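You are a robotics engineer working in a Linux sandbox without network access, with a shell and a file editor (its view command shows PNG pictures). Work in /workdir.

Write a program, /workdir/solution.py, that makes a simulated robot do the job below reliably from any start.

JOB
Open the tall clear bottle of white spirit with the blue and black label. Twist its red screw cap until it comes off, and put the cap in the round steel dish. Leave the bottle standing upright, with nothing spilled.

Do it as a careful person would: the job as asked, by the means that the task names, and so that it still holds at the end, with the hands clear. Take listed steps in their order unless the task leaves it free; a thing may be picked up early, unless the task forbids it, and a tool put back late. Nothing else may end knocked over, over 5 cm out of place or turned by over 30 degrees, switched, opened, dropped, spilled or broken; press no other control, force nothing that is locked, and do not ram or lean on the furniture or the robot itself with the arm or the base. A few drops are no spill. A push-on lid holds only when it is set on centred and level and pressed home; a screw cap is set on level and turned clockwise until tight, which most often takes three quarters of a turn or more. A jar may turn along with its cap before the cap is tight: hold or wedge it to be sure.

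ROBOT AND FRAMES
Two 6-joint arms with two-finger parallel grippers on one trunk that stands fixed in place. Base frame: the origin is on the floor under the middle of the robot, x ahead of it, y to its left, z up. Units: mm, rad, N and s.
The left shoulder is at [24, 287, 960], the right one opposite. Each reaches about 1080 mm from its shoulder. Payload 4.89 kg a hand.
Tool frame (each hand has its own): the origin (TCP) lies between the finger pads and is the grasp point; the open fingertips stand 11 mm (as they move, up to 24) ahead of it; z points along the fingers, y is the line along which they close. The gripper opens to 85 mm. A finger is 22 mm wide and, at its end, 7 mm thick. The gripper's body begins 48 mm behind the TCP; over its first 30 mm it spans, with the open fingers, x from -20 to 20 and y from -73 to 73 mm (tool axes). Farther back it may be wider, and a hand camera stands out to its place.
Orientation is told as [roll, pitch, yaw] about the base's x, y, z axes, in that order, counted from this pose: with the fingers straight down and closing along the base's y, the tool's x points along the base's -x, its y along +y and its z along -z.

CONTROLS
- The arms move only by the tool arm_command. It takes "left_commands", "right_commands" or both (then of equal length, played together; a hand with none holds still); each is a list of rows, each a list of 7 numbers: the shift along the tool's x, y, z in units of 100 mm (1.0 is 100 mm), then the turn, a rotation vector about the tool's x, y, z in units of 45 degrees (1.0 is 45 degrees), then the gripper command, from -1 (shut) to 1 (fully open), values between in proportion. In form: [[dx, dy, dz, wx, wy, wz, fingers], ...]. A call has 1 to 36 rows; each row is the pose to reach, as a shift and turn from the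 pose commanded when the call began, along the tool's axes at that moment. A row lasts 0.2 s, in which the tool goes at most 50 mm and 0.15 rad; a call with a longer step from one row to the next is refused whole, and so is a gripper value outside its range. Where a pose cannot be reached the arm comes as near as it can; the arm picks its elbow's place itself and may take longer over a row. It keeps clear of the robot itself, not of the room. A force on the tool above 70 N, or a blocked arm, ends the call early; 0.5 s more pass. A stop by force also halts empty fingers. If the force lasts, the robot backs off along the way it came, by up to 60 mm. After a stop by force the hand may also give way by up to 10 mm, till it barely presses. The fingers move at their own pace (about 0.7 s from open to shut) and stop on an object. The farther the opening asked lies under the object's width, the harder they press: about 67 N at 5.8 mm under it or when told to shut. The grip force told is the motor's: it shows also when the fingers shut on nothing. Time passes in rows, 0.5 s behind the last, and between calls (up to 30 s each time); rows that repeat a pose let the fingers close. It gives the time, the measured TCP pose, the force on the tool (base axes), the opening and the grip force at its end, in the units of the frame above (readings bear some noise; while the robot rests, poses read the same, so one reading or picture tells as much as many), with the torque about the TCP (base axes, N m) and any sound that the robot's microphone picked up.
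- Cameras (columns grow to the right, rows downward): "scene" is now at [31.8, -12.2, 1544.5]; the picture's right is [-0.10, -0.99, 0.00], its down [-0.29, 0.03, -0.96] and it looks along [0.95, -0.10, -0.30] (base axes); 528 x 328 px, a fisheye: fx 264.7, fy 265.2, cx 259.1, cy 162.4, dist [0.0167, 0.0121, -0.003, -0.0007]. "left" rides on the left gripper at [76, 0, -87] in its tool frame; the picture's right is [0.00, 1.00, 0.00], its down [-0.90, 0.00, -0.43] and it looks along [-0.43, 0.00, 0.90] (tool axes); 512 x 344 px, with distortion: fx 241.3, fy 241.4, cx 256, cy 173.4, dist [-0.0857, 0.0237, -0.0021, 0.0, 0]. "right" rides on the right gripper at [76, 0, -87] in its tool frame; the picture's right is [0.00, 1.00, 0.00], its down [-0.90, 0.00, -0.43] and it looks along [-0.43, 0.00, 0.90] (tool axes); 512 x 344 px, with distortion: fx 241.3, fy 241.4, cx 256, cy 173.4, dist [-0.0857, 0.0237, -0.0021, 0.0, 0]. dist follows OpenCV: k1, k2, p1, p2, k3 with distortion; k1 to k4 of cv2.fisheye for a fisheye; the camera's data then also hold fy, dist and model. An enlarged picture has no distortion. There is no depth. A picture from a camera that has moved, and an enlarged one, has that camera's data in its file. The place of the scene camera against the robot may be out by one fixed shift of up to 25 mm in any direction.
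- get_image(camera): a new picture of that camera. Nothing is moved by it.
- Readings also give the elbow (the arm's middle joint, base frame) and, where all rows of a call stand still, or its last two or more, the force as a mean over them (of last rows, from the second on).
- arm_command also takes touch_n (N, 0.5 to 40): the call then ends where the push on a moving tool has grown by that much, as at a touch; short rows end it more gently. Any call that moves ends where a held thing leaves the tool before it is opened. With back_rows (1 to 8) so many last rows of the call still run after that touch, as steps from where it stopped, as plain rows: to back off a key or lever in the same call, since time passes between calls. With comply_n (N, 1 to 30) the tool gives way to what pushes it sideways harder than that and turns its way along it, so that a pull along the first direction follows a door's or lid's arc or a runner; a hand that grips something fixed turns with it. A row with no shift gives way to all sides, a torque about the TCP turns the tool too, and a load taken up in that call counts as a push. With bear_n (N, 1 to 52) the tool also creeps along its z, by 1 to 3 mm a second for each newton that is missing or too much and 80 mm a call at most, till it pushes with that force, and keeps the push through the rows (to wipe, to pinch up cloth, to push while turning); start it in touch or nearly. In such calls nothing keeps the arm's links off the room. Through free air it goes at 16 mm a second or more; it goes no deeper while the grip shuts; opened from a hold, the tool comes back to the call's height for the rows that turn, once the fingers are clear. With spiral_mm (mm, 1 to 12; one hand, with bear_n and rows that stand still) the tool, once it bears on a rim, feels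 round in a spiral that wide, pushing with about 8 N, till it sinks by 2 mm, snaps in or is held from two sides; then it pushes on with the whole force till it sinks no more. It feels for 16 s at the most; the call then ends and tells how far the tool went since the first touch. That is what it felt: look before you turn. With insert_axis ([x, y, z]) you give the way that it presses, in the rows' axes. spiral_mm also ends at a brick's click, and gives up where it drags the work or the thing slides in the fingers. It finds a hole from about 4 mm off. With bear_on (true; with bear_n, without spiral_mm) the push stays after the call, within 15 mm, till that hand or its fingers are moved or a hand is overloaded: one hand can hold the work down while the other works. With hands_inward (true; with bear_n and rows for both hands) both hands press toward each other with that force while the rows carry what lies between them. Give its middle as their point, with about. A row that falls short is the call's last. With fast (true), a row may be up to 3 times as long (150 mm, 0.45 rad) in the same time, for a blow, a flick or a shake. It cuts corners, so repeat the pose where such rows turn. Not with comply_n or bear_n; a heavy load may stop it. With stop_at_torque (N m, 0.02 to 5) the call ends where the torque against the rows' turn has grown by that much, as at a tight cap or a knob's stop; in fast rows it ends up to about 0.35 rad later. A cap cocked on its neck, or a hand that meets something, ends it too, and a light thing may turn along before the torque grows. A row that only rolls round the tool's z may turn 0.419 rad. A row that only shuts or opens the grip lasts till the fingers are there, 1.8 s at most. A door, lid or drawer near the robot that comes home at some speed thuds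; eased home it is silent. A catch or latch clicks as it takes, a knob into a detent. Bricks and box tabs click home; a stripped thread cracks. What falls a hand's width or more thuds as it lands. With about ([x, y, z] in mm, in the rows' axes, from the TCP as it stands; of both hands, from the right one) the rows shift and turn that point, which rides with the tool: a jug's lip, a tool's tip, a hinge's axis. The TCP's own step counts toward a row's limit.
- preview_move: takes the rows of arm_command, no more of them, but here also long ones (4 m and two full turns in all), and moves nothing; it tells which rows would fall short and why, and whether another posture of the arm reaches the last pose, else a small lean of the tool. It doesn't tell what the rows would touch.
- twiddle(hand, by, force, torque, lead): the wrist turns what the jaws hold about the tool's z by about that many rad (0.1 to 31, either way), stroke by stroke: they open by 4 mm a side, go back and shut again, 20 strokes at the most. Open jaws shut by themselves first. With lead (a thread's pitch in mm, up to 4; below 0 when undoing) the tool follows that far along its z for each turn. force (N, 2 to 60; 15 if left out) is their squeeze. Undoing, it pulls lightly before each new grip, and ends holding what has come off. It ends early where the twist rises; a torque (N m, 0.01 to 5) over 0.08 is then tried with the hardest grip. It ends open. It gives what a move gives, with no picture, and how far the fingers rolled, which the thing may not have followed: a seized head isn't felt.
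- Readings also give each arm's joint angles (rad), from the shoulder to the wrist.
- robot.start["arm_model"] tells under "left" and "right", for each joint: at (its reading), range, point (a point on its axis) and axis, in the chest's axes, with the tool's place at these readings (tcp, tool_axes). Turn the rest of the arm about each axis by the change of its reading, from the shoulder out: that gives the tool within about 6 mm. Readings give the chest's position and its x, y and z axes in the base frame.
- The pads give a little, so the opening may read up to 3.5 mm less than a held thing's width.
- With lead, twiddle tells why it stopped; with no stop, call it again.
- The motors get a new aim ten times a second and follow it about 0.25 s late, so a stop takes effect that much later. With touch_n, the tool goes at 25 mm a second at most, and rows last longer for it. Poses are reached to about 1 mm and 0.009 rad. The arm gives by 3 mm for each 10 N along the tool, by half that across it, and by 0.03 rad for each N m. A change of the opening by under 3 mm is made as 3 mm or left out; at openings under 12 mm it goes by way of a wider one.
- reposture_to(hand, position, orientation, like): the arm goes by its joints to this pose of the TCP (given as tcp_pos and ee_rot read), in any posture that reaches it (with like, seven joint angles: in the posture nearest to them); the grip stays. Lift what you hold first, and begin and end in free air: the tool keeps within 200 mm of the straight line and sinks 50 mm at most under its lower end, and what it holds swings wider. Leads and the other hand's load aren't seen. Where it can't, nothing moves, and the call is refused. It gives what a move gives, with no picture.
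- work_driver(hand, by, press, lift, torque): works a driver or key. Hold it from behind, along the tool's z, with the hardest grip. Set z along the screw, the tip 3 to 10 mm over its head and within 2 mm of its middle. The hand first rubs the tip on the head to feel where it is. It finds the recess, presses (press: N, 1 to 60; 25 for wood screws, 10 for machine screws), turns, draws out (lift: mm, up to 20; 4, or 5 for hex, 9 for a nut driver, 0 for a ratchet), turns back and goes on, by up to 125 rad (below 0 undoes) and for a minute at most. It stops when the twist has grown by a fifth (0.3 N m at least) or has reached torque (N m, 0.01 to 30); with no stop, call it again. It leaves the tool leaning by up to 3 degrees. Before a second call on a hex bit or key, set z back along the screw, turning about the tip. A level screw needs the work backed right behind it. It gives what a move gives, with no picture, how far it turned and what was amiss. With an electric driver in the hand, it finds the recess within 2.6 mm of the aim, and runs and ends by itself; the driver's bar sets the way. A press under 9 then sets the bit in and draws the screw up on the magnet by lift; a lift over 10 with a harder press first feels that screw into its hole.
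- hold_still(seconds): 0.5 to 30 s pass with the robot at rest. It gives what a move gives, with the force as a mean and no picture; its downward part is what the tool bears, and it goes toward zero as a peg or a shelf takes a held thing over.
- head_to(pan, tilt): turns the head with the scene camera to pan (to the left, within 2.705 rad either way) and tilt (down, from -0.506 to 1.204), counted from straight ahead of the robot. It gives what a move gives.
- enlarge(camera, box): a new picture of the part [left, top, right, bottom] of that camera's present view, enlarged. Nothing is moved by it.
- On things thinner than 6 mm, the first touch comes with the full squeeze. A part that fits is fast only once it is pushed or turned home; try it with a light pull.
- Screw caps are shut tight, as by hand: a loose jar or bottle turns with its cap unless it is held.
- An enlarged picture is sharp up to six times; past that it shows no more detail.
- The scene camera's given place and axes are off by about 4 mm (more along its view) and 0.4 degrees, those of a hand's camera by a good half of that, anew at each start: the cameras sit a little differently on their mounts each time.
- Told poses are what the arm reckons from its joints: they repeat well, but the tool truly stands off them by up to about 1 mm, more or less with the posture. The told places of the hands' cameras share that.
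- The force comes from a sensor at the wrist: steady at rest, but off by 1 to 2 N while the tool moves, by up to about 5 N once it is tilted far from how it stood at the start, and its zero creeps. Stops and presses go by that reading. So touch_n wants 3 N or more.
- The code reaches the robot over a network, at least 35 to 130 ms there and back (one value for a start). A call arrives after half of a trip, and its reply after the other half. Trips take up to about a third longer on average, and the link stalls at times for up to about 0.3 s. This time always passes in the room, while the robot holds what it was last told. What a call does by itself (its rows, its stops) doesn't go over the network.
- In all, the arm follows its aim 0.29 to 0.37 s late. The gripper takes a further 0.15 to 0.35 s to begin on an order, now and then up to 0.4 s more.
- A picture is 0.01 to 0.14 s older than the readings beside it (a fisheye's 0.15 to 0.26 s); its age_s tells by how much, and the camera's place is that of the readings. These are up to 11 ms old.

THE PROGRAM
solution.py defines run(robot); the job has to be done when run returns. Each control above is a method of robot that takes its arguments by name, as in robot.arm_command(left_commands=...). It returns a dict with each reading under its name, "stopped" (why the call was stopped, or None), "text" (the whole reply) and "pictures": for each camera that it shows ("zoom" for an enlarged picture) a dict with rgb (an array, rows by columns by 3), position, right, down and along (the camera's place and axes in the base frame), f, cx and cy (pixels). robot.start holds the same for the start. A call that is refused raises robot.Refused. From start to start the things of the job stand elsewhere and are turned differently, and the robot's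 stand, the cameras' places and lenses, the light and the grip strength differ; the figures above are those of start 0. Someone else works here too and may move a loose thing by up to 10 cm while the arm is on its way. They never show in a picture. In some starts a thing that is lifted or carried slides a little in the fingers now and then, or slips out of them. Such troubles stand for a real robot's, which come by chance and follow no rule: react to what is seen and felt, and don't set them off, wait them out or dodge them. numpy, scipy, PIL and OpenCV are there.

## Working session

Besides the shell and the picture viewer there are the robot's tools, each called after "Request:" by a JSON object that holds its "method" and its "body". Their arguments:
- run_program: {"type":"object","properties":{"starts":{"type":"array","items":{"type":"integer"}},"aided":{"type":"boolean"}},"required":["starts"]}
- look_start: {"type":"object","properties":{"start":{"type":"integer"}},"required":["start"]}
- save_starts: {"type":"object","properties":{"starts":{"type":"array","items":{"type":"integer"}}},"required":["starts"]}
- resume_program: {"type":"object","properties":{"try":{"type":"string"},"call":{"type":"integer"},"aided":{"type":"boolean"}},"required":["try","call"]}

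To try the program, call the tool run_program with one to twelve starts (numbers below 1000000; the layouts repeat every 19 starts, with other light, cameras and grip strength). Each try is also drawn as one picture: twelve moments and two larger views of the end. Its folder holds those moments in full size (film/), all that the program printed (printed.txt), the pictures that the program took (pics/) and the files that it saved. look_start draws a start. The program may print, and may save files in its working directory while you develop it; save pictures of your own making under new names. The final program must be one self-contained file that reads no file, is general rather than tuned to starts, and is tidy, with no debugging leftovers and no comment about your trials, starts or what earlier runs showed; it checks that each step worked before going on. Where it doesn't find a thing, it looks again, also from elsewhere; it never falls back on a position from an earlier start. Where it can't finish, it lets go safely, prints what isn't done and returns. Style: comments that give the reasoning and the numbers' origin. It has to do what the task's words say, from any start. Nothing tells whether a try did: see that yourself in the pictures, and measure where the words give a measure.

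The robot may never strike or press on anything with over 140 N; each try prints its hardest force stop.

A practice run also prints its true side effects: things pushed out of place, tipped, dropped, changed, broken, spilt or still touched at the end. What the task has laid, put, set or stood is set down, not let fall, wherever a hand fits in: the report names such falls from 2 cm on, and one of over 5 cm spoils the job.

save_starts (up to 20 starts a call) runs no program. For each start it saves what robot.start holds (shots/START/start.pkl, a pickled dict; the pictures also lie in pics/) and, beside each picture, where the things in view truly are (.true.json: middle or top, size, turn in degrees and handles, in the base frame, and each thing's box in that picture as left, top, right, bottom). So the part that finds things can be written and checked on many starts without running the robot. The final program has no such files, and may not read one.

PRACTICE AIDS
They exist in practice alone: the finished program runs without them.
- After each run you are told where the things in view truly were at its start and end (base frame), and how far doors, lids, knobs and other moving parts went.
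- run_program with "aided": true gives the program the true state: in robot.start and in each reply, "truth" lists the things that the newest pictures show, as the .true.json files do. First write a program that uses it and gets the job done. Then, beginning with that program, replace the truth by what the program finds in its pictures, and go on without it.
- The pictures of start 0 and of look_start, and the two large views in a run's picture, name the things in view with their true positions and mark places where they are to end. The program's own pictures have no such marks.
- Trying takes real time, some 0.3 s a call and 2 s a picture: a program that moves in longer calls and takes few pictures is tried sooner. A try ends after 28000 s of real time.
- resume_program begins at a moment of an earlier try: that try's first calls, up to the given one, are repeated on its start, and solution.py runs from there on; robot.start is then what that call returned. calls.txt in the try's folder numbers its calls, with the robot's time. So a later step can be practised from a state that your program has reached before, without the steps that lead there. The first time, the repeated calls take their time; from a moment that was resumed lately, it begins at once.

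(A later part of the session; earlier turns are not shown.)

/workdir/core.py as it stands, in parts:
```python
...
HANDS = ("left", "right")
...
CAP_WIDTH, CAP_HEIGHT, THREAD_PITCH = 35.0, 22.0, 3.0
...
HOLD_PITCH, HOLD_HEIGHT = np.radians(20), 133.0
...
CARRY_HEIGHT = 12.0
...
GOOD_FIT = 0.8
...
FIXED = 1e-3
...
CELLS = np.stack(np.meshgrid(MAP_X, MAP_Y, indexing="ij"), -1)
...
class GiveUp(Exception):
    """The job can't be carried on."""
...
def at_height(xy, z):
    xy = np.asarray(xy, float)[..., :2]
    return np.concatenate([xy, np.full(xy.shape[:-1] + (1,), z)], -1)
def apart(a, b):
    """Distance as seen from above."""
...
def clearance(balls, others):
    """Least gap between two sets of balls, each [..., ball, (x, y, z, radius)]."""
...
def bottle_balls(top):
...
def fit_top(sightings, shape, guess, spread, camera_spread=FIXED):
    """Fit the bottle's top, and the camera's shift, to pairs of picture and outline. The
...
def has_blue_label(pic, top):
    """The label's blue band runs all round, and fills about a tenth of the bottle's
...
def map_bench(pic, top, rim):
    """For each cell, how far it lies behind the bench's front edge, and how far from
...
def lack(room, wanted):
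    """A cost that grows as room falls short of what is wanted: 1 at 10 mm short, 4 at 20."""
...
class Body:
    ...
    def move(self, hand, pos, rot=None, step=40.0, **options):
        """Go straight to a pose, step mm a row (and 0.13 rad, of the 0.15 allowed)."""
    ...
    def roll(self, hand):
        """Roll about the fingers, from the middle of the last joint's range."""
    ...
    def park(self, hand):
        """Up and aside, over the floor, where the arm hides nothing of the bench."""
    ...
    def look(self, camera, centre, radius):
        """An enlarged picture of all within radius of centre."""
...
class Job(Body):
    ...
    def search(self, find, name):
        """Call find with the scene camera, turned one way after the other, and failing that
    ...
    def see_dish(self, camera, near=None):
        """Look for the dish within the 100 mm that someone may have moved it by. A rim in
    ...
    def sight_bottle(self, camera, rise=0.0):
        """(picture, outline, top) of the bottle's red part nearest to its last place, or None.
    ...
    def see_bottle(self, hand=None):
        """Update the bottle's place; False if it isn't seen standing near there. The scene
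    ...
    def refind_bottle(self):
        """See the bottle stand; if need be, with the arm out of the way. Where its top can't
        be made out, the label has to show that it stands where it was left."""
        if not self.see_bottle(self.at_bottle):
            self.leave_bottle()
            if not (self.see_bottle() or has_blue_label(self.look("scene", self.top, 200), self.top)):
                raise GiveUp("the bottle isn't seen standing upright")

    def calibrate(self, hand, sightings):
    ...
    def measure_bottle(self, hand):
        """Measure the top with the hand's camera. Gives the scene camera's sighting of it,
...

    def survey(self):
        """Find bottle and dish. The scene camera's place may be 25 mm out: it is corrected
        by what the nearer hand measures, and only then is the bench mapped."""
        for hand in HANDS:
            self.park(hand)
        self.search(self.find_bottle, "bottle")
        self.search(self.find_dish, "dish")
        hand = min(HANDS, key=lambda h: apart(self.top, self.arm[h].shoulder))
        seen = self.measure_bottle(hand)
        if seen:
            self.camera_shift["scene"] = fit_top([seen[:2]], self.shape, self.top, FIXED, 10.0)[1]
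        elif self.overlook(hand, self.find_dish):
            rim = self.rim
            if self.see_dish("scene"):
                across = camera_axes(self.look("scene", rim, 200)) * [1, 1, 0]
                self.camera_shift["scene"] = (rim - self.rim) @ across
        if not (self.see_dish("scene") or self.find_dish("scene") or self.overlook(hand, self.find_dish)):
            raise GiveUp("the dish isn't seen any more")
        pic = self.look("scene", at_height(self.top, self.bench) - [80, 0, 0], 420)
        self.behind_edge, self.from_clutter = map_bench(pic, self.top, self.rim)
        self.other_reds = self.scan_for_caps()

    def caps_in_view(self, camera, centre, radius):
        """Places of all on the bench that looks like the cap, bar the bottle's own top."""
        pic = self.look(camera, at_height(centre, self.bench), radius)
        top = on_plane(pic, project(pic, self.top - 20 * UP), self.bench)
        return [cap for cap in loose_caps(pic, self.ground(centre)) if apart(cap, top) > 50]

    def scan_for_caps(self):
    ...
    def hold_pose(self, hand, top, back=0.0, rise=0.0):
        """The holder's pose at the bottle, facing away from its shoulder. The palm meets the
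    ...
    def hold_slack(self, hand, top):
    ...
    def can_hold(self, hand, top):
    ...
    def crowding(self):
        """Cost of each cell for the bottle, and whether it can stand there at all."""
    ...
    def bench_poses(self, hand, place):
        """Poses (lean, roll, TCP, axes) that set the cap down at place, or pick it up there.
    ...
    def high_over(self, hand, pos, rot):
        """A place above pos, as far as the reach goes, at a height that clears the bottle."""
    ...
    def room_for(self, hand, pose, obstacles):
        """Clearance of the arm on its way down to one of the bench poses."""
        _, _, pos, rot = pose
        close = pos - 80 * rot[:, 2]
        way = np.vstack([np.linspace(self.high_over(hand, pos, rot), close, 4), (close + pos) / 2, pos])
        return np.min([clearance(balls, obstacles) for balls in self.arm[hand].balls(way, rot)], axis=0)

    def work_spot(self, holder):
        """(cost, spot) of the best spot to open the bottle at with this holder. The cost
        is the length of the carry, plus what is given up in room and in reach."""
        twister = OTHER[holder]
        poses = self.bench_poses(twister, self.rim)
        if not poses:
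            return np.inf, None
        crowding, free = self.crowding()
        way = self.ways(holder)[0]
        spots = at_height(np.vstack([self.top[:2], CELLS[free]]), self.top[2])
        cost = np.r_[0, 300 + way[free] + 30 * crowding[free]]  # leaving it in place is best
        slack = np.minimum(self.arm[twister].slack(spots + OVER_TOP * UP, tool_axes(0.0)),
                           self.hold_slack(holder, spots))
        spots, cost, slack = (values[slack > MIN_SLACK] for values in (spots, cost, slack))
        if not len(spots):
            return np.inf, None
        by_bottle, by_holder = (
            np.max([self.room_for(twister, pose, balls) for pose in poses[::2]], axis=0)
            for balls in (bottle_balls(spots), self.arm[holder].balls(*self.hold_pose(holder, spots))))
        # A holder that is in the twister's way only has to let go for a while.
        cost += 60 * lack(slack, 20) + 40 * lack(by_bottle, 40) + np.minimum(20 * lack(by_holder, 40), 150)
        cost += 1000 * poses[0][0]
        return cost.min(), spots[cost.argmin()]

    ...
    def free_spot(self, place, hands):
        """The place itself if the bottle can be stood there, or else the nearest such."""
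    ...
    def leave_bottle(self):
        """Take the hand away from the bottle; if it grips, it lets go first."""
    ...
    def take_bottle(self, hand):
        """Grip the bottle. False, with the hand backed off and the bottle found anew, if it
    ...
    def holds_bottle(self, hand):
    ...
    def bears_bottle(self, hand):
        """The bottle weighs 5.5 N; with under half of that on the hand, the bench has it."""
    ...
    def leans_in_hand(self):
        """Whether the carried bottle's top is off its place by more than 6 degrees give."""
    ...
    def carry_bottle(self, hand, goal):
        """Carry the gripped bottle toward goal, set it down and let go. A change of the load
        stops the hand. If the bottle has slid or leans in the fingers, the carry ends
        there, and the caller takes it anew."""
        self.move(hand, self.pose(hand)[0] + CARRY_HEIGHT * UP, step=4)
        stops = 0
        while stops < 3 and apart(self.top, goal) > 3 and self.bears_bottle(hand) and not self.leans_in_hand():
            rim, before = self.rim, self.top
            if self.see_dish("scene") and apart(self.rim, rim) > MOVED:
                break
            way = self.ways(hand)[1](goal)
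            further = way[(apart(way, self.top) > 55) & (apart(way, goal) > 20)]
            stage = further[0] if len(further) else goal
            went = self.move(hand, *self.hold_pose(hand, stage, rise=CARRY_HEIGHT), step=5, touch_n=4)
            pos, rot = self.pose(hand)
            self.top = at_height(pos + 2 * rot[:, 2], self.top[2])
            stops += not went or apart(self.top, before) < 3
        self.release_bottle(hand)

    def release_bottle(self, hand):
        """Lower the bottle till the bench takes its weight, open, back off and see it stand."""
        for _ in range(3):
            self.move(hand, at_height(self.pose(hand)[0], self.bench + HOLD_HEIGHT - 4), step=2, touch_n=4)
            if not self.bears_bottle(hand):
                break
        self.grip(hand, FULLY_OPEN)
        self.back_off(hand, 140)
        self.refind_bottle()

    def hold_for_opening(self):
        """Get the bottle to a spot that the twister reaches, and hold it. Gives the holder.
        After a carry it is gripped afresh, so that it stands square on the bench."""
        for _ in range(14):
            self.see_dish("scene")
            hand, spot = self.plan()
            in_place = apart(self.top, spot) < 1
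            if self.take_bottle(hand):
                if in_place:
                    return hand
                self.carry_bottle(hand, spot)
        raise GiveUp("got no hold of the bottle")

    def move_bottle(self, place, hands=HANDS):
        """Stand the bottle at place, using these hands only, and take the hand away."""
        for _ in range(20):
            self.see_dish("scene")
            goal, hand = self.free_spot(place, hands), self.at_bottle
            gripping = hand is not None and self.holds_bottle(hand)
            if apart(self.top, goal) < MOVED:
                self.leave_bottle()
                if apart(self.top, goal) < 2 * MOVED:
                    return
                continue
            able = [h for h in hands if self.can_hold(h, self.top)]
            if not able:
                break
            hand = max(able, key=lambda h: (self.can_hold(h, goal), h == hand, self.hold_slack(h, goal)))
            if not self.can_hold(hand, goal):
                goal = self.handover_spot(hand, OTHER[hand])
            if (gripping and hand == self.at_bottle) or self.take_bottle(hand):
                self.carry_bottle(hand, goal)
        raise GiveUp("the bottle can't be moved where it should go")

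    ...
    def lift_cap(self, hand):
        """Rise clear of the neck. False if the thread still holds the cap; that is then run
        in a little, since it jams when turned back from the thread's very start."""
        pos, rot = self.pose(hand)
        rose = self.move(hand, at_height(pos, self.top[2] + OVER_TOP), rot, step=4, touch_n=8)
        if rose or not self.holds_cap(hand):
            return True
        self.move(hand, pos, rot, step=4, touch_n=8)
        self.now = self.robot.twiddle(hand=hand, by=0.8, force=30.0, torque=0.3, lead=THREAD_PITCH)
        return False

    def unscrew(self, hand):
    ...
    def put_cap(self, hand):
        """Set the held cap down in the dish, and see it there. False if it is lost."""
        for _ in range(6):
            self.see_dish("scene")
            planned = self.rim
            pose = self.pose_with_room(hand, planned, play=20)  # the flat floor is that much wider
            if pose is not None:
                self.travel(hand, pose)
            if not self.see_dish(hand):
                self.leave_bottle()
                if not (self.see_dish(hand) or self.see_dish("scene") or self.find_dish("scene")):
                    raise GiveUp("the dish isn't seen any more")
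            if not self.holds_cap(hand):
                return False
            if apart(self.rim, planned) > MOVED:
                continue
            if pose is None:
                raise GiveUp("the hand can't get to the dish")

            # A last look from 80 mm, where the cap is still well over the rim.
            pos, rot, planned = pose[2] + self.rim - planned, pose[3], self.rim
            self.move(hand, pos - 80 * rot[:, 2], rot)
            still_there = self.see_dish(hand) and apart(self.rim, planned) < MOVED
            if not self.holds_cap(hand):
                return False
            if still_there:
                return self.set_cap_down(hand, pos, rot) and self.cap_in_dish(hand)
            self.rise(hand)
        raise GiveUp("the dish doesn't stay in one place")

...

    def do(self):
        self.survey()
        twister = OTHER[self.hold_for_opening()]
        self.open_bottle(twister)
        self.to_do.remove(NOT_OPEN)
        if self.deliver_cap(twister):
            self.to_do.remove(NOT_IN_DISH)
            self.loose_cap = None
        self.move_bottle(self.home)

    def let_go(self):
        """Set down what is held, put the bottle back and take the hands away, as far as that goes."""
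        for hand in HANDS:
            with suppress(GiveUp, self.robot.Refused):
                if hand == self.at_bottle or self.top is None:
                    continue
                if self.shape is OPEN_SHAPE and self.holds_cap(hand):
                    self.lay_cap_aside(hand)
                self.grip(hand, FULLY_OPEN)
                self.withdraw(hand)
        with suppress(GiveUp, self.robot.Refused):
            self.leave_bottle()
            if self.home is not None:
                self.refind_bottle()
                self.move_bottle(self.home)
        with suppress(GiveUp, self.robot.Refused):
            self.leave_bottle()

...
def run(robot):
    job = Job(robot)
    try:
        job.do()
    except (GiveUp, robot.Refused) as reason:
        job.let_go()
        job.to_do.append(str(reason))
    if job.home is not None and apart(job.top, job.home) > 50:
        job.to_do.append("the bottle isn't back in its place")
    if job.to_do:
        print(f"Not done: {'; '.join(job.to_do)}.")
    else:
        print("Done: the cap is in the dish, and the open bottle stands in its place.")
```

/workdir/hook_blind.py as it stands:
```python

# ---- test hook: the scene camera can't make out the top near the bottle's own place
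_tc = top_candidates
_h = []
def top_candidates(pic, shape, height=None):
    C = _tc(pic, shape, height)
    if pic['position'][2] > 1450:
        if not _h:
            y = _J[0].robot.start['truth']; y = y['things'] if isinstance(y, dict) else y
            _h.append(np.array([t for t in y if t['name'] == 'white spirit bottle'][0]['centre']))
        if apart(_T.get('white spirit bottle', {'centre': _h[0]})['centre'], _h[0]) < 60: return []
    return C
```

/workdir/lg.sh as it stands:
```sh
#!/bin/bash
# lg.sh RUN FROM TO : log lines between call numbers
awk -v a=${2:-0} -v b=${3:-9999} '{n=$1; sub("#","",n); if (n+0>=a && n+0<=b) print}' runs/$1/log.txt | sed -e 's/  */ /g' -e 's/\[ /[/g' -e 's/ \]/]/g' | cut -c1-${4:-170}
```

```bash
cd /workdir; ./lg.sh 024_start17 0 150 200 | grep -v "^ #" | head -70
```

```text
#7 find_bottle(scene) -> False 
#12 find_bottle(scene) -> False 
#17 find_bottle(scene) -> False 
#22 find_bottle(scene) -> False 
#27 find_bottle(scene) -> False 
#33 find_bottle(left) -> False 
#38 find_bottle(right) -> True top [952.6 62. 1053.3] err [-27.4 -20. 7.3] tilt 0 yaw 1.0
#47 see_dish(scene,[874.6 -406. 849.3]) -> True score 0.89 rim [876.6 -404. 849.3] err [23.6 -17.]
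#47 find_dish(scene) -> True score 0.89 rim [876.6 -404. 849.3] err [23.6 -17.]
#58 calibrate(left) -> True top [979.6 82.1 1046.3] err [-0.4 0.1 0.3] tilt 0 yaw 1.0 shift {'s': '[0. 0. 0.]', 'r': '[0. 0. 0.]', 'l': '[2.2 -0.2 -1.1]'}
#67 see_dish(left,[1006.6 -52. 842.3]) -> False score 0.45 rim [876.6 -404. 849.3] err [23.6 -17.]
#68 see_dish(left,[1030.6 179. 842.3]) -> False score 0.42 rim [876.6 -404. 849.3] err [23.6 -17.]
#68 find_dish(left) -> False score 0.42 rim [876.6 -404. 849.3] err [23.6 -17.]
#70 see_dish(scene) -> True score 0.86 rim [884.6 -411. 842.3] err [31.6 -24.]
#76 survey() -> None top [979.6 82.1 1046.3] err [-0.4 0.1 0.3] tilt 0 yaw 1.0 shift {'s': '[0. 0. 0.]', 'r': '[0. 0. 0.]', 'l': '[2.2 -0.2 -1.1]'}
#77 see_dish(scene) -> True score 0.86 rim [883.6 -409. 842.3] err [30.6 -22.]
#77 work_spot(left) -> (634.24,[850. -200. 1046.3]) top [979.6 82.1 1046.3] err [-0.4 0.1 0.3] tilt 0 yaw 1.0
#77 work_spot(right) -> (inf,None) top [979.6 82.1 1046.3] err [-0.4 0.1 0.3] tilt 0 yaw 1.0
#77 plan() -> (left,[850. -200. 1046.3]) top [979.6 82.1 1046.3] err [-0.4 0.1 0.3] tilt 0 yaw 1.0
#79 see_bottle() -> False top [979.6 82.1 1046.3] err [-0.4 0.1 0.3] tilt 0 yaw 1.0
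#82 see_bottle(left) -> True top [978.2 83. 1046.3] err [-1.8 1. 0.3] tilt 0 yaw 1.0
#85 see_bottle(left) -> True top [978.5 82.6 1046.3] err [-1.5 0.6 0.3] tilt 0 yaw 1.0
#88 see_bottle(left) -> True top [978.7 82.8 1046.3] err [-1.3 0.8 0.3] tilt 0 yaw 1.0
#90 see_bottle(None) -> False top [978.7 82.8 1046.3] err [-1.3 0.8 0.3] tilt 0 yaw 1.0
#92 see_bottle(None) -> False top [978.7 82.8 1046.3] err [-1.3 0.8 0.3] tilt 0 yaw 1.0
#93 take_bottle(left) -> True top [978.7 82.8 1046.3] err [-1.3 0.8 -0.7] tilt 0 yaw 1.0 tcp-axis(tool) [1.2 0. -3.3]
#95 leans_in_hand() -> False top [978.7 82.8 1046.3] err [-2.3 0.8 -10.7] tilt 0 yaw 1.0
#96 see_dish(scene) -> True score 0.86 rim [885.6 -410. 842.3] err [32.6 -23.]
#98 leans_in_hand() -> False top [959.6 20.3 1046.3] err [-1.4 1.3 -10.7] tilt 0 yaw -3.0
#99 see_dish(scene) -> True score 0.86 rim [884.6 -411. 842.3] err [31.6 -24.]
#101 leans_in_hand() -> False top [929.7 -40. 1046.3] err [-1.3 1. -11.7] tilt 1 yaw -7.0
#102 see_dish(scene) -> True score 0.86 rim [883.6 -409. 842.3] err [30.6 -22.]
#104 leans_in_hand() -> False top [899.3 -100.2 1046.3] err [-1.7 0.8 -11.7] tilt 0 yaw -11.0
#105 see_dish(scene) -> True score 0.86 rim [885.6 -410. 842.3] err [32.6 -23.]
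#107 leans_in_hand() -> False top [869.9 -159.2 1046.3] err [-2.1 1.8 -10.7] tilt 0 yaw -15.0
#108 see_dish(scene) -> True score 0.85 rim [884.6 -408. 842.3] err [31.6 -21.]
#115 see_bottle(left) -> True top [893.2 -216.5 1046.3] err [43.2 -15.5 0.3] tilt 0 yaw -18.0
#115 refind_bottle() -> None top [893.2 -216.5 1046.3] err [43.2 -15.5 0.3] tilt 0 yaw -18.0
#115 release_bottle(left) -> None top [893.2 -216.5 1046.3] err [43.2 -15.5 0.3] tilt 0 yaw -18.0
#115 carry_bottle(left,[850. -200. 1046.3]) -> None top [893.2 -216.5 1046.3] err [43.2 -15.5 0.3] tilt 0 yaw -18.0
#116 see_dish(scene) -> True score 0.86 rim [883.6 -409. 842.3] err [30.6 -22.]
#116 work_spot(left) -> (345.67,[860. -250. 1046.3]) top [893.2 -216.5 1046.3] err [43.2 -15.5 0.3] tilt 0 yaw -18.0
#116 work_spot(right) -> (inf,None) top [893.2 -216.5 1046.3] err [43.2 -15.5 0.3] tilt 0 yaw -18.0
#116 plan() -> (left,[860. -250. 1046.3]) top [893.2 -216.5 1046.3] err [43.2 -15.5 0.3] tilt 0 yaw -18.0
#117 see_bottle() -> True top [892.7 -216.7 1046.3] err [42.7 -15.7 0.3] tilt 0 yaw -18.0
#120 see_bottle(left) -> True top [892.7 -216.7 1046.3] err [42.7 -15.7 0.3] tilt 0 yaw -18.0
#123 see_bottle(left) -> True top [892.9 -216.4 1046.3] err [42.9 -15.4 0.3] tilt 0 yaw -18.0
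#126 see_bottle(left) -> True top [892.6 -216.7 1046.3] err [42.6 -15.7 0.3] tilt 0 yaw -18.0
#128 see_bottle(None) -> True top [895.8 -214.9 1046.3] err [43.8 -14.9 -0.7] tilt 1 yaw -17.0
#131 see_bottle(left) -> True top [892.2 -215.8 1046.3] err [42.2 -14.8 0.3] tilt 0 yaw -20.0
#131 refind_bottle() -> None top [892.2 -215.8 1046.3] err [42.2 -14.8 0.3] tilt 0 yaw -20.0
#131 take_bottle(left) -> False top [892.2 -215.8 1046.3] err [42.2 -14.8 0.3] tilt 0 yaw -20.0
#132 see_dish(scene) -> True score 0.86 rim [885.6 -410. 842.3] err [32.6 -23.]
#132 work_spot(left) -> (345.67,[860. -250. 1046.3]) top [892.2 -215.8 1046.3] err [42.2 -14.8 0.3] tilt 0 yaw -20.0
#132 work_spot(right) -> (inf,None) top [892.2 -215.8 1046.3] err [42.2 -14.8 0.3] tilt 0 yaw -20.0
#132 plan() -> (left,[860. -250. 1046.3]) top [892.2 -215.8 1046.3] err [42.2 -14.8 0.3] tilt 0 yaw -20.0
#133 see_bottle() -> True top [891.8 -216. 1046.3] err [41.8 -15. 0.3] tilt 0 yaw -20.0
#136 see_bottle(left) -> True top [892.1 -216.1 1046.3] err [42.1 -15.1 0.3] tilt 0 yaw -20.0
#139 see_bottle(left) -> True top [891.7 -216.1 1046.3] err [41.7 -15.1 0.3] tilt 0 yaw -20.0
#142 see_bottle(left) -> True top [891.7 -215.9 1046.3] err [41.7 -14.9 0.3] tilt 0 yaw -20.0
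#144 see_bottle(None) -> True top [894.6 -214.5 1046.3] err [44.6 -14.5 -0.7] tilt 0 yaw -20.0
#147 see_bottle(left) -> True top [891.1 -215.8 1046.3] err [42.1 -15.8 0.3] tilt 0 yaw -20.0
#147 refind_bottle() -> None top [891.1 -215.8 1046.3] err [42.1 -15.8 0.3] tilt 0 yaw -20.0
#147 take_bottle(left) -> False top [891.1 -215.8 1046.3] err [42.1 -15.8 0.3] tilt 0 yaw -20.0
#148 see_dish(scene) -> True score 0.85 rim [884.6 -411. 842.3] err [31.6 -24.]
#148 work_spot(left) -> (345.67,[860. -250. 1046.3]) top [891.1 -215.8 1046.3] err [42.1 -15.8 0.3] tilt 0 yaw -20.0
#148 work_spot(right) -> (inf,None) top [891.1 -215.8 1046.3] err [42.1 -15.8 0.3] tilt 0 yaw -20.0
#148 plan() -> (left,[860. -250. 1046.3]) top [891.1 -215.8 1046.3] err [42.1 -15.8 0.3] tilt 0 yaw -20.0
#149 see_bottle() -> True top [891.5 -216. 1046.3] err [42.5 -16. 0.3] tilt 0 yaw -20.0
```

```bash
cd /workdir; cp core.py core_v4.py; python3 - <<'E'
s=open('core.py').read()
a=s.index('    def survey(self):'); b=s.index('    def caps_in_view')
s=s[:a]+'''    def survey(self):
        """Measure the bottle with the nearer hand. The scene camera's place may be 25 mm
        out: it is corrected by that measure, and only then is the bench mapped."""
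        hand = min(HANDS, key=lambda h: apart(self.top, self.arm[h].shoulder))
        seen = self.measure_bottle(hand)
        if seen:
            self.camera_shift["scene"] = fit_top([seen[:2]], self.shape, self.top, FIXED, 10.0)[1]
            self.calibrated.add("scene")
        if not self.see_dish("scene"):
            self.search(self.find_dish, "dish")
        pic = self.look("scene", at_height(self.top, self.bench) - [80, 0, 0], 420)
        self.behind_edge, self.from_clutter = map_bench(pic, self.top, self.rim)
        self.other_reds = self.scan_for_caps()

'''+s[b:]
s=s.replace('''        for _ in range(14):
            self.see_dish("scene")
''','''        for _ in range(14):
            if "scene" not in self.calibrated and self.sight_bottle("scene"):
                self.survey()  # the cap was hidden from that camera where it stood before
            self.see_dish("scene")
''')
s=s.replace('''        for _ in range(6):
            self.see_dish("scene")
            planned = self.rim
''','''        self.see_dish("scene")
        for _ in range(6):
            planned = self.rim
''')
s=s.replace('''    def do(self):
        self.survey()
''','''    def do(self):
        for hand in HANDS:
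            self.park(hand)
        self.search(self.find_bottle, "bottle")
        self.search(self.find_dish, "dish")
        self.survey()
''')
open('core.py','w').write(s)
E
diff core_v4.py core.py; cat core.py dev.py hook_blind.py > solution.py; rm -f log.txt
```

```text
678,683c678,679
<         """Find bottle and dish. The scene camera's place may be 25 mm out: it is corrected
<         by what the nearer hand measures, and only then is the bench mapped."""
<         for hand in HANDS:
<             self.park(hand)
<         self.search(self.find_bottle, "bottle")
<         self.search(self.find_dish, "dish")
---
>         """Measure the bottle with the nearer hand. The scene camera's place may be 25 mm
>         out: it is corrected by that measure, and only then is the bench mapped."""
688,694c684,686
<         elif self.overlook(hand, self.find_dish):
<             rim = self.rim
<             if self.see_dish("scene"):
<                 across = camera_axes(self.look("scene", rim, 200)) * [1, 1, 0]
<                 self.camera_shift["scene"] = (rim - self.rim) @ across
<         if not (self.see_dish("scene") or self.find_dish("scene") or self.overlook(hand, self.find_dish)):
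<             raise GiveUp("the dish isn't seen any more")
---
>             self.calibrated.add("scene")
>         if not self.see_dish("scene"):
>             self.search(self.find_dish, "dish")
938a931,932
>             if "scene" not in self.calibrated and self.sight_bottle("scene"):
>                 self.survey()  # the cap was hidden from that camera where it stood before
1104a1099
>         self.see_dish("scene")
1106d1100
<             self.see_dish("scene")
1219a1214,1217
>         for hand in HANDS:
>             self.park(hand)
>         self.search(self.find_bottle, "bottle")
>         self.search(self.find_dish, "dish")
```

Request:
{"method": "run_program", "body": {"starts": [12,17,4,0,8], "aided": true}}

```text
start 12: the program ran to its end; ended at 233 s after 223 calls; force stops 0; side effects: none; picture: runs/025_start12/film.png
truly, at the start (base frame, mm): white spirit bottle middle [905.0, -140.0, 921.0], turned -28.0 degrees; steel parts dish middle [889.0, -462.0, 821.0], turned 18.0 degrees
truly, at the end (base frame, mm): white spirit bottle middle [908.0, -142.0, 921.0], turned -23.0 degrees; steel parts dish middle [889.0, -462.0, 821.0], turned 18.0 degrees
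truly, parts that move: spare bar clamp pad slides from -3 (shut) to 28 (open) mm: 0 at the start, 0 to 0 on the way, 0 at the end; spare bar clamp jaw slides from 30 (shut) to 325 (open) mm: 60 at the start, 60 to 60 on the way, 60 at the end; spare bar clamp clutch lever turns from 0 (shut) to 14 (open) degrees: -0 at the start, -0 to -0 on the way, -0 at the end; spare bar clamp screw handle turns from -432 (shut) to 4032 (open) degrees: 0 at the start, 0 to 0 on the way, 0 at the end; bar clamp screw handle turns from -432 (shut) to 4032 (open) degrees: 0 at the start, 0 to 0 on the way, 0 at the end; bar clamp pad slides from -3 (shut) to 28 (open) mm: 0 at the start, 0 to 0 on the way, 0 at the end; bar clamp clutch lever turns from 0 (shut) to 14 (open) degrees: -0 at the start, -0 to -0 on the way, -0 at the end; bar clamp jaw slides from 30 (shut) to 325 (open) mm: 122.5 at the start, 122.5 to 122.5 on the way, 122.5 at the end
Done: the cap is in the dish, and the open bottle stands in its place.

start 17: the program ran to its end; ended at 227 s after 198 calls; force stops 0; side effects: none; picture: runs/025_start17/film.png
truly, at the start (base frame, mm): white spirit bottle middle [980.0, 82.0, 921.0], turned 1.0 degrees; steel parts dish middle [853.0, -387.0, 821.0], turned 86.0 degrees
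truly, at the end (base frame, mm): white spirit bottle middle [979.0, 82.0, 921.0], turned 1.0 degrees; steel parts dish middle [853.0, -387.0, 821.0], turned 86.0 degrees
truly, parts that move: spare bar clamp pad slides from -3 (shut) to 28 (open) mm: 0 at the start, 0 to 0 on the way, 0 at the end; spare bar clamp screw handle turns from -432 (shut) to 4032 (open) degrees: 0 at the start, 0 to 0 on the way, 0 at the end; spare bar clamp clutch lever turns from 0 (shut) to 14 (open) degrees: -0 at the start, -0 to -0 on the way, -0 at the end; spare bar clamp jaw slides from 30 (shut) to 325 (open) mm: 60 at the start, 60 to 60 on the way, 60 at the end; bar clamp screw handle turns from -432 (shut) to 4032 (open) degrees: 0 at the start, 0 to 0 on the way, 0 at the end; caliper slider slides from 0 (shut) to 150 (open) mm: 0 at the start, 0 to 0 on the way, 0 at the end; caliper power button slides from 0 (shut) to 1 (open) mm: -0 at the start, -0 to -0 on the way, -0 at the end; caliper zero button slides from 0 (shut) to 1 (open) mm: -0 at the start, -0 to -0 on the way, -0 at the end
Done: the cap is in the dish, and the open bottle stands in its place.

start 4: the program ran to its end; ended at 213 s after 203 calls; force stops 0; side effects: none; picture: runs/025_start4/film.png
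truly, at the start (base frame, mm): white spirit bottle middle [909.0, -102.0, 921.0], turned -167.0 degrees; steel parts dish middle [748.0, 32.0, 821.0], turned 21.0 degrees
truly, at the end (base frame, mm): white spirit bottle middle [908.0, -102.0, 921.0], turned -171.0 degrees; steel parts dish middle [748.0, 32.0, 821.0], turned 21.0 degrees
truly, parts that move: bar clamp screw handle turns from -432 (shut) to 4032 (open) degrees: 0 at the start, 0 to 0 on the way, 0 at the end; bar clamp pad slides from -3 (shut) to 28 (open) mm: 0 at the start, 0 to 0 on the way, 0 at the end; spare bar clamp pad slides from -3 (shut) to 28 (open) mm: 0 at the start, 0 to 0 on the way, 0 at the end; spare bar clamp jaw slides from 30 (shut) to 325 (open) mm: 60 at the start, 60 to 60 on the way, 60 at the end; spare bar clamp clutch lever turns from 0 (shut) to 14 (open) degrees: -0 at the start, -0 to -0 on the way, -0 at the end; spare bar clamp screw handle turns from -432 (shut) to 4032 (open) degrees: 0 at the start, 0 to 0 on the way, 0 at the end; bar clamp jaw slides from 30 (shut) to 325 (open) mm: 122.5 at the start, 122.5 to 122.5 on the way, 122.5 at the end; bar clamp clutch lever turns from 0 (shut) to 14 (open) degrees: -0 at the start, -0 to -0 on the way, -0 at the end
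Done: the cap is in the dish, and the open bottle stands in its place.

start 0: the program ran to its end; ended at 132 s after 130 calls; force stops 0; side effects: none; picture: runs/025_start0/film.png
truly, at the start (base frame, mm): white spirit bottle middle [766.0, -44.0, 921.0], turned 141.0 degrees; steel parts dish middle [825.0, -230.0, 821.0], turned 71.0 degrees; lid middle [766.0, -44.0, 1035.0], turned 141.0 degrees
truly, at the end (base frame, mm): white spirit bottle middle [767.0, -44.0, 921.0], turned 142.0 degrees; steel parts dish middle [825.0, -230.0, 821.0], turned 71.0 degrees
truly, parts that move: spare bar clamp pad slides from -3 (shut) to 28 (open) mm: 0 at the start, 0 to 0 on the way, 0 at the end; spare bar clamp jaw slides from 30 (shut) to 325 (open) mm: 60 at the start, 60 to 60 on the way, 60 at the end; bar clamp screw handle turns from -432 (shut) to 4032 (open) degrees: 0 at the start, 0 to 0 on the way, 0 at the end; spare bar clamp clutch lever turns from 0 (shut) to 14 (open) degrees: -0 at the start, -0 to -0 on the way, -0 at the end; bar clamp pad slides from -3 (shut) to 28 (open) mm: 0 at the start, 0 to 0 on the way, 0 at the end; bar clamp clutch lever turns from 0 (shut) to 14 (open) degrees: -0 at the start, -0 to -0 on the way, -0 at the end; bar clamp jaw slides from 30 (shut) to 325 (open) mm: 122.5 at the start, 122.5 to 122.5 on the way, 122.5 at the end
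Done: the cap is in the dish, and the open bottle stands in its place.

start 8: the program ran to its end; ended at 224 s after 216 calls; force stops 0; side effects: none; picture: runs/025_start8/film.png
truly, at the start (base frame, mm): white spirit bottle middle [885.0, 79.0, 921.0], turned 33.0 degrees; steel parts dish middle [884.0, -386.0, 821.0], turned 53.0 degrees
truly, at the end (base frame, mm): white spirit bottle middle [889.0, 77.0, 921.0], turned 32.0 degrees; steel parts dish middle [884.0, -386.0, 821.0], turned 53.0 degrees
truly, parts that move: spare bar clamp screw handle turns from -432 (shut) to 4032 (open) degrees: 0 at the start, 0 to 0 on the way, 0 at the end; spare bar clamp pad slides from -3 (shut) to 28 (open) mm: 0 at the start, 0 to 0 on the way, 0 at the end; spare bar clamp clutch lever turns from 0 (shut) to 14 (open) degrees: -0 at the start, -0 to -0 on the way, -0 at the end; spare bar clamp jaw slides from 30 (shut) to 325 (open) mm: 60 at the start, 60 to 60 on the way, 60 at the end; bar clamp screw handle turns from -432 (shut) to 4032 (open) degrees: 0 at the start, 0 to 0 on the way, 0 at the end; bar clamp jaw slides from 30 (shut) to 325 (open) mm: 122.5 at the start, 122.5 to 122.5 on the way, 122.5 at the end
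Done: the cap is in the dish, and the open bottle stands in its place.
```

```bash
cd /workdir; awk 'length>100 {print FILENAME":"FNR": "length": "$0}' core.py | cut -c1-170; python3 -m pyflakes core.py 2>&1 | head; python3 - <<'E'
import ast,re
s=open('/workdir/core.py').read(); t=ast.parse(s)
names=[n.name for n in ast.walk(t) if isinstance(n,(ast.FunctionDef,ast.ClassDef))]
names+=[x.id for n in t.body if isinstance(n,ast.Assign) for tg in n.targets for x in ast.walk(tg) if isinstance(x,ast.Name)]
print([n for n in names if len(re.findall(r'\b'+n+r'\b',s))<2])
attrs=set(re.findall(r'self\.(\w+)',s))
print([a for a in attrs if len(re.findall(r'\.'+a+r'\b',s))<2 and 'def '+a not in s])
E
```

```text
core.py:266: 104:     depth = ndimage.distance_transform_edt(cv2.fillPoly(mask, [(outline - corner).astype(np.int32)], 1))
core.py:284: 108:     fits = left_over < GOOD_FIT and least_fill < fill < 1.3 and (height is None or abs(top[2] - height) < 8)
core.py:619: 102:             if not (self.see_bottle() or has_blue_label(self.look("scene", self.top, 200), self.top)):
core.py:632: 105:         top, shift, left_over = fit_top([seen[:2] for seen in sightings], self.shape, guess, spread, 2.0)
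core.py:759: 104:         way = np.vstack([np.linspace(self.high_over(hand, pos, rot), close, 4), (close + pos) / 2, pos])
core.py:760: 104:         return np.min([clearance(balls, obstacles) for balls in self.arm[hand].balls(way, rot)], axis=0)
core.py:780: 103:             for balls in (bottle_balls(spots), self.arm[holder].balls(*self.hold_pose(holder, spots))))
core.py:782: 107:         cost += 60 * lack(slack, 20) + 40 * lack(by_bottle, 40) + np.minimum(20 * lack(by_holder, 40), 150)
core.py:825: 103:         spots = at_height(np.vstack([self.free_spot(self.home, movers)[:2], CELLS[free]]), self.top[2])
core.py:828: 101:         cost = apart(spots, self.top) + apart(spots, self.home) + np.r_[0, 300 + 30 * crowding[free]]
core.py:904: 111:         while stops < 3 and apart(self.top, goal) > 3 and self.bears_bottle(hand) and not self.leans_in_hand():
core.py:911: 102:             went = self.move(hand, *self.hold_pose(hand, stage, rise=CARRY_HEIGHT), step=5, touch_n=4)
core.py:920: 107:             self.move(hand, at_height(self.pose(hand)[0], self.bench + HOLD_HEIGHT - 4), step=2, touch_n=4)
core.py:956: 105:             hand = max(able, key=lambda h: (self.can_hold(h, goal), h == hand, self.hold_slack(h, goal)))
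core.py:1013: 105:             self.now = self.robot.twiddle(hand=hand, by=-9.0, force=30.0, torque=1.5, lead=-THREAD_PITCH)
core.py:1057: 106:                 cost = (lack(room, 30) + 0.3 * aside.any() + 3 * lean + 0.02 * abs(roll - self.roll(hand))
core.py:1168: 119:         hands = [hand for hand in HANDS if self.bench_poses(hand, self.loose_cap) and self.bench_poses(hand, self.rim)]
core.py:1187: 108:                     self.move(hand, self.pose(hand)[0] - 4 * rot[:, 2], rot)  # shutting fingers grow longer
core.py:1228: 102:         """Set down what is held, put the bottle back and take the hands away, as far as that goes."""
python3.13: No module named pyflakes
[]
['HAND']
```

```bash
cd /workdir; python3 - <<'E'
s=open('core.py').read()
def R(a,b):
    global s
    assert s.count(a)==1,(s.count(a),a)
    s=s.replace(a,b)
R('''    depth = ndimage.distance_transform_edt(cv2.fillPoly(mask, [(outline - corner).astype(np.int32)], 1))
''','''    cv2.fillPoly(mask, [(outline - corner).astype(np.int32)], 1)
    depth = ndimage.distance_transform_edt(mask)
''')
R('''    fits = left_over < GOOD_FIT and least_fill < fill < 1.3 and (height is None or abs(top[2] - height) < 8)
    return top if fits else None
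''','''    right_height = height is None or abs(top[2] - height) < 8
    return top if left_over < GOOD_FIT and least_fill < fill < 1.3 and right_height else None
''')
R('''        if not self.see_bottle(self.at_bottle):
            self.leave_bottle()
            if not (self.see_bottle() or has_blue_label(self.look("scene", self.top, 200), self.top)):
                raise GiveUp("the bottle isn't seen standing upright")
''','''        if self.see_bottle(self.at_bottle):
            return
        self.leave_bottle()
        if not (self.see_bottle() or has_blue_label(self.look("scene", self.top, 200), self.top)):
            raise GiveUp("the bottle isn't seen standing upright")
''')
R('''        top, shift, left_over = fit_top([seen[:2] for seen in sightings], self.shape, guess, spread, 2.0)
''','''        top, shift, left_over = fit_top([seen[:2] for seen in sightings], self.shape, guess, spread,
                                        camera_spread=2.0)  # as told for a hand's camera
''')
R('''        close = pos - 80 * rot[:, 2]
        way = np.vstack([np.linspace(self.high_over(hand, pos, rot), close, 4), (close + pos) / 2, pos])
        return np.min([clearance(balls, obstacles) for balls in self.arm[hand].balls(way, rot)], axis=0)
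''','''        high, close = self.high_over(hand, pos, rot), pos - 80 * rot[:, 2]
        way = np.vstack([np.linspace(high, close, 4), (close + pos) / 2, pos])
        return np.min([clearance(at, obstacles) for at in self.arm[hand].balls(way, rot)], axis=0)
''')
R('''        by_bottle, by_holder = (
            np.max([self.room_for(twister, pose, balls) for pose in poses[::2]], axis=0)
            for balls in (bottle_balls(spots), self.arm[holder].balls(*self.hold_pose(holder, spots))))
        # A holder that is in the twister's way only has to let go for a while.
        cost += 60 * lack(slack, 20) + 40 * lack(by_bottle, 40) + np.minimum(20 * lack(by_holder, 40), 150)
        cost += 1000 * poses[0][0]
''','''        holder_balls = self.arm[holder].balls(*self.hold_pose(holder, spots))
        by_bottle, by_holder = (
            np.max([self.room_for(twister, pose, balls) for pose in poses[::2]], axis=0)
            for balls in (bottle_balls(spots), holder_balls))
        lean = poses[0][0]
        cost += 60 * lack(slack, 20) + 40 * lack(by_bottle, 40) + 1000 * lean
        cost += np.minimum(20 * lack(by_holder, 40), 150)  # a holder in the way can simply leave
''')
R('''        """(cost, spot) of the best spot to open the bottle at with this holder. The cost
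        is the length of the carry, plus what is given up in room and in reach."""''',
'''        """(cost, spot) of the best spot to open the bottle at with this holder. The cost
        is the length of the carry, plus what is given up in room and in reach, weighed
        in mm of carry: 10 mm of missing room is worth a detour of some 40 mm."""''')
R('''        spots = at_height(np.vstack([self.free_spot(self.home, movers)[:2], CELLS[free]]), self.top[2])
        room = np.max([self.room_for(hand, pose, bottle_balls(spots))
                       for pose in self.bench_poses(hand, place)], axis=0)
        cost = apart(spots, self.top) + apart(spots, self.home) + np.r_[0, 300 + 30 * crowding[free]]
        return spots[np.argmin(cost + 100 * lack(room, 40))]
''','''        spots = np.vstack([self.free_spot(self.home, movers), at_height(CELLS[free], self.top[2])])
        room = np.max([self.room_for(hand, pose, bottle_balls(spots))
                       for pose in self.bench_poses(hand, place)], axis=0)
        carries = apart(spots, self.top) + apart(spots, self.home)
        cost = carries + np.r_[0, 300 + 30 * crowding[free]] + 100 * lack(room, 40)
        return spots[cost.argmin()]
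''')
R('''        while stops < 3 and apart(self.top, goal) > 3 and self.bears_bottle(hand) and not self.leans_in_hand():
            rim, before = self.rim, self.top
''','''        while stops < 3 and apart(self.top, goal) > 3:
            if not self.bears_bottle(hand) or self.leans_in_hand():
                break
            rim, before = self.rim, self.top
''')
R('''            stage = further[0] if len(further) else goal
            went = self.move(hand, *self.hold_pose(hand, stage, rise=CARRY_HEIGHT), step=5, touch_n=4)
''','''            stage = self.hold_pose(hand, further[0] if len(further) else goal, rise=CARRY_HEIGHT)
            went = self.move(hand, *stage, step=5, touch_n=4)
''')
R('''        for _ in range(3):
            self.move(hand, at_height(self.pose(hand)[0], self.bench + HOLD_HEIGHT - 4), step=2, touch_n=4)
''','''        low = at_height(self.pose(hand)[0], self.bench + HOLD_HEIGHT - 4)
        for _ in range(3):
            self.move(hand, low, step=2, touch_n=4)
''')
R('''            hand = max(able, key=lambda h: (self.can_hold(h, goal), h == hand, self.hold_slack(h, goal)))
''','''            hand = max(able, key=lambda h: (self.can_hold(h, goal), h == self.at_bottle,
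                                            self.hold_slack(h, goal)))
''')
R('''            goal, hand = self.free_spot(place, hands), self.at_bottle
            gripping = hand is not None and self.holds_bottle(hand)
''','''            goal = self.free_spot(place, hands)
''')
R('''            if (gripping and hand == self.at_bottle) or self.take_bottle(hand):
''','''            if (hand == self.at_bottle and self.holds_bottle(hand)) or self.take_bottle(hand):
''')
R('''        self.now = self.robot.twiddle(hand=hand, by=0.8, force=30.0, torque=0.3, lead=THREAD_PITCH)
        return False
''','''        self.twist(hand, 0.8, torque=0.3)
        return False

    def twist(self, hand, by, torque):
        """30 N of squeeze turn a loosened cap with plenty to spare."""
        lead = float(np.sign(by) * THREAD_PITCH)
        self.now = self.robot.twiddle(hand=hand, by=by, force=30.0, torque=torque, lead=lead)
''')
R('''            self.now = self.robot.twiddle(hand=hand, by=-9.0, force=30.0, torque=1.5, lead=-THREAD_PITCH)
''','''            self.twist(hand, -9.0, torque=1.5)
''')
R('''                cost = (lack(room, 30) + 0.3 * aside.any() + 3 * lean + 0.02 * abs(roll - self.roll(hand))
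                        + 0.05''','''                cost = (lack(room, 30) + 0.3 * aside.any() + 3 * lean
                        + 0.02 * abs(roll - self.roll(hand))
                        + 0.05''')
R('''        hands = [hand for hand in HANDS if self.bench_poses(hand, self.loose_cap) and self.bench_poses(hand, self.rim)]
''','''        hands = [hand for hand in HANDS
                 if self.bench_poses(hand, self.loose_cap) and self.bench_poses(hand, self.rim)]
''')
R('''                    self.move(hand, self.pose(hand)[0] - 4 * rot[:, 2], rot)  # shutting fingers grow longer
''','''                    # The fingers have met the ground, and grow longer as they shut.
                    self.move(hand, self.pose(hand)[0] - 4 * rot[:, 2], rot)
''')
R('''        """Set down what is held, put the bottle back and take the hands away, as far as that goes."""
''','''        """As far as that goes: set down what is held, put the bottle back, clear the hands."""
''')
R('''    except (GiveUp, robot.Refused) as reason:
        job.let_go()
''','''    except Exception as reason:  # whatever went wrong, nothing may stay in the hands
        job.let_go()
''')
s=s.replace("with suppress(GiveUp, self.robot.Refused):","with suppress(Exception):")
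open('core.py','w').write(s)
E
awk 'length>100 {print FNR": "length": "$0}' core.py; python3 -c "import core"; sed -n '/    # ---- the whole job/,$p' core.py
```

```text
    # ---- the whole job

    def do(self):
        for hand in HANDS:
            self.park(hand)
        self.search(self.find_bottle, "bottle")
        self.search(self.find_dish, "dish")
        self.survey()
        twister = OTHER[self.hold_for_opening()]
        self.open_bottle(twister)
        self.to_do.remove(NOT_OPEN)
        if self.deliver_cap(twister):
            self.to_do.remove(NOT_IN_DISH)
            self.loose_cap = None
        self.move_bottle(self.home)

    def let_go(self):
        """As far as that goes: set down what is held, put the bottle back, clear the hands."""
        for hand in HANDS:
            with suppress(Exception):
                if hand == self.at_bottle or self.top is None:
                    continue
                if self.shape is OPEN_SHAPE and self.holds_cap(hand):
                    self.lay_cap_aside(hand)
                self.grip(hand, FULLY_OPEN)
                self.withdraw(hand)
        with suppress(Exception):
            self.leave_bottle()
            if self.home is not None:
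                self.refind_bottle()
                self.move_bottle(self.home)
        with suppress(Exception):
            self.leave_bottle()

    def lay_cap_aside(self, hand):
        spots = CELLS[(self.crowding()[0] == 0) & (apart(CELLS, self.top) > 150)]
        for spot in sorted(spots, key=lambda spot: apart(spot, self.arm[hand].shoulder))[:50:5]:
            pose, room = self.best_pose(hand, at_height(spot, self.bench))
            if room > 10:
                self.travel(hand, pose)
                self.set_cap_down(hand, *pose[2:])
                return


def run(robot):
    job = Job(robot)
    try:
        job.do()
    except Exception as reason:  # whatever went wrong, nothing may stay in the hands
        job.let_go()
        job.to_do.append(str(reason))
    if job.home is not None and apart(job.top, job.home) > 50:
        job.to_do.append("the bottle isn't back in its place")
    if job.to_do:
        print(f"Not done: {'; '.join(job.to_do)}.")
    else:
        print("Done: the cap is in the dish, and the open bottle stands in its place.")
```

```bash
cd /workdir; cp core.py solution.py; rm -f log.txt
```

```text
(no output)
```

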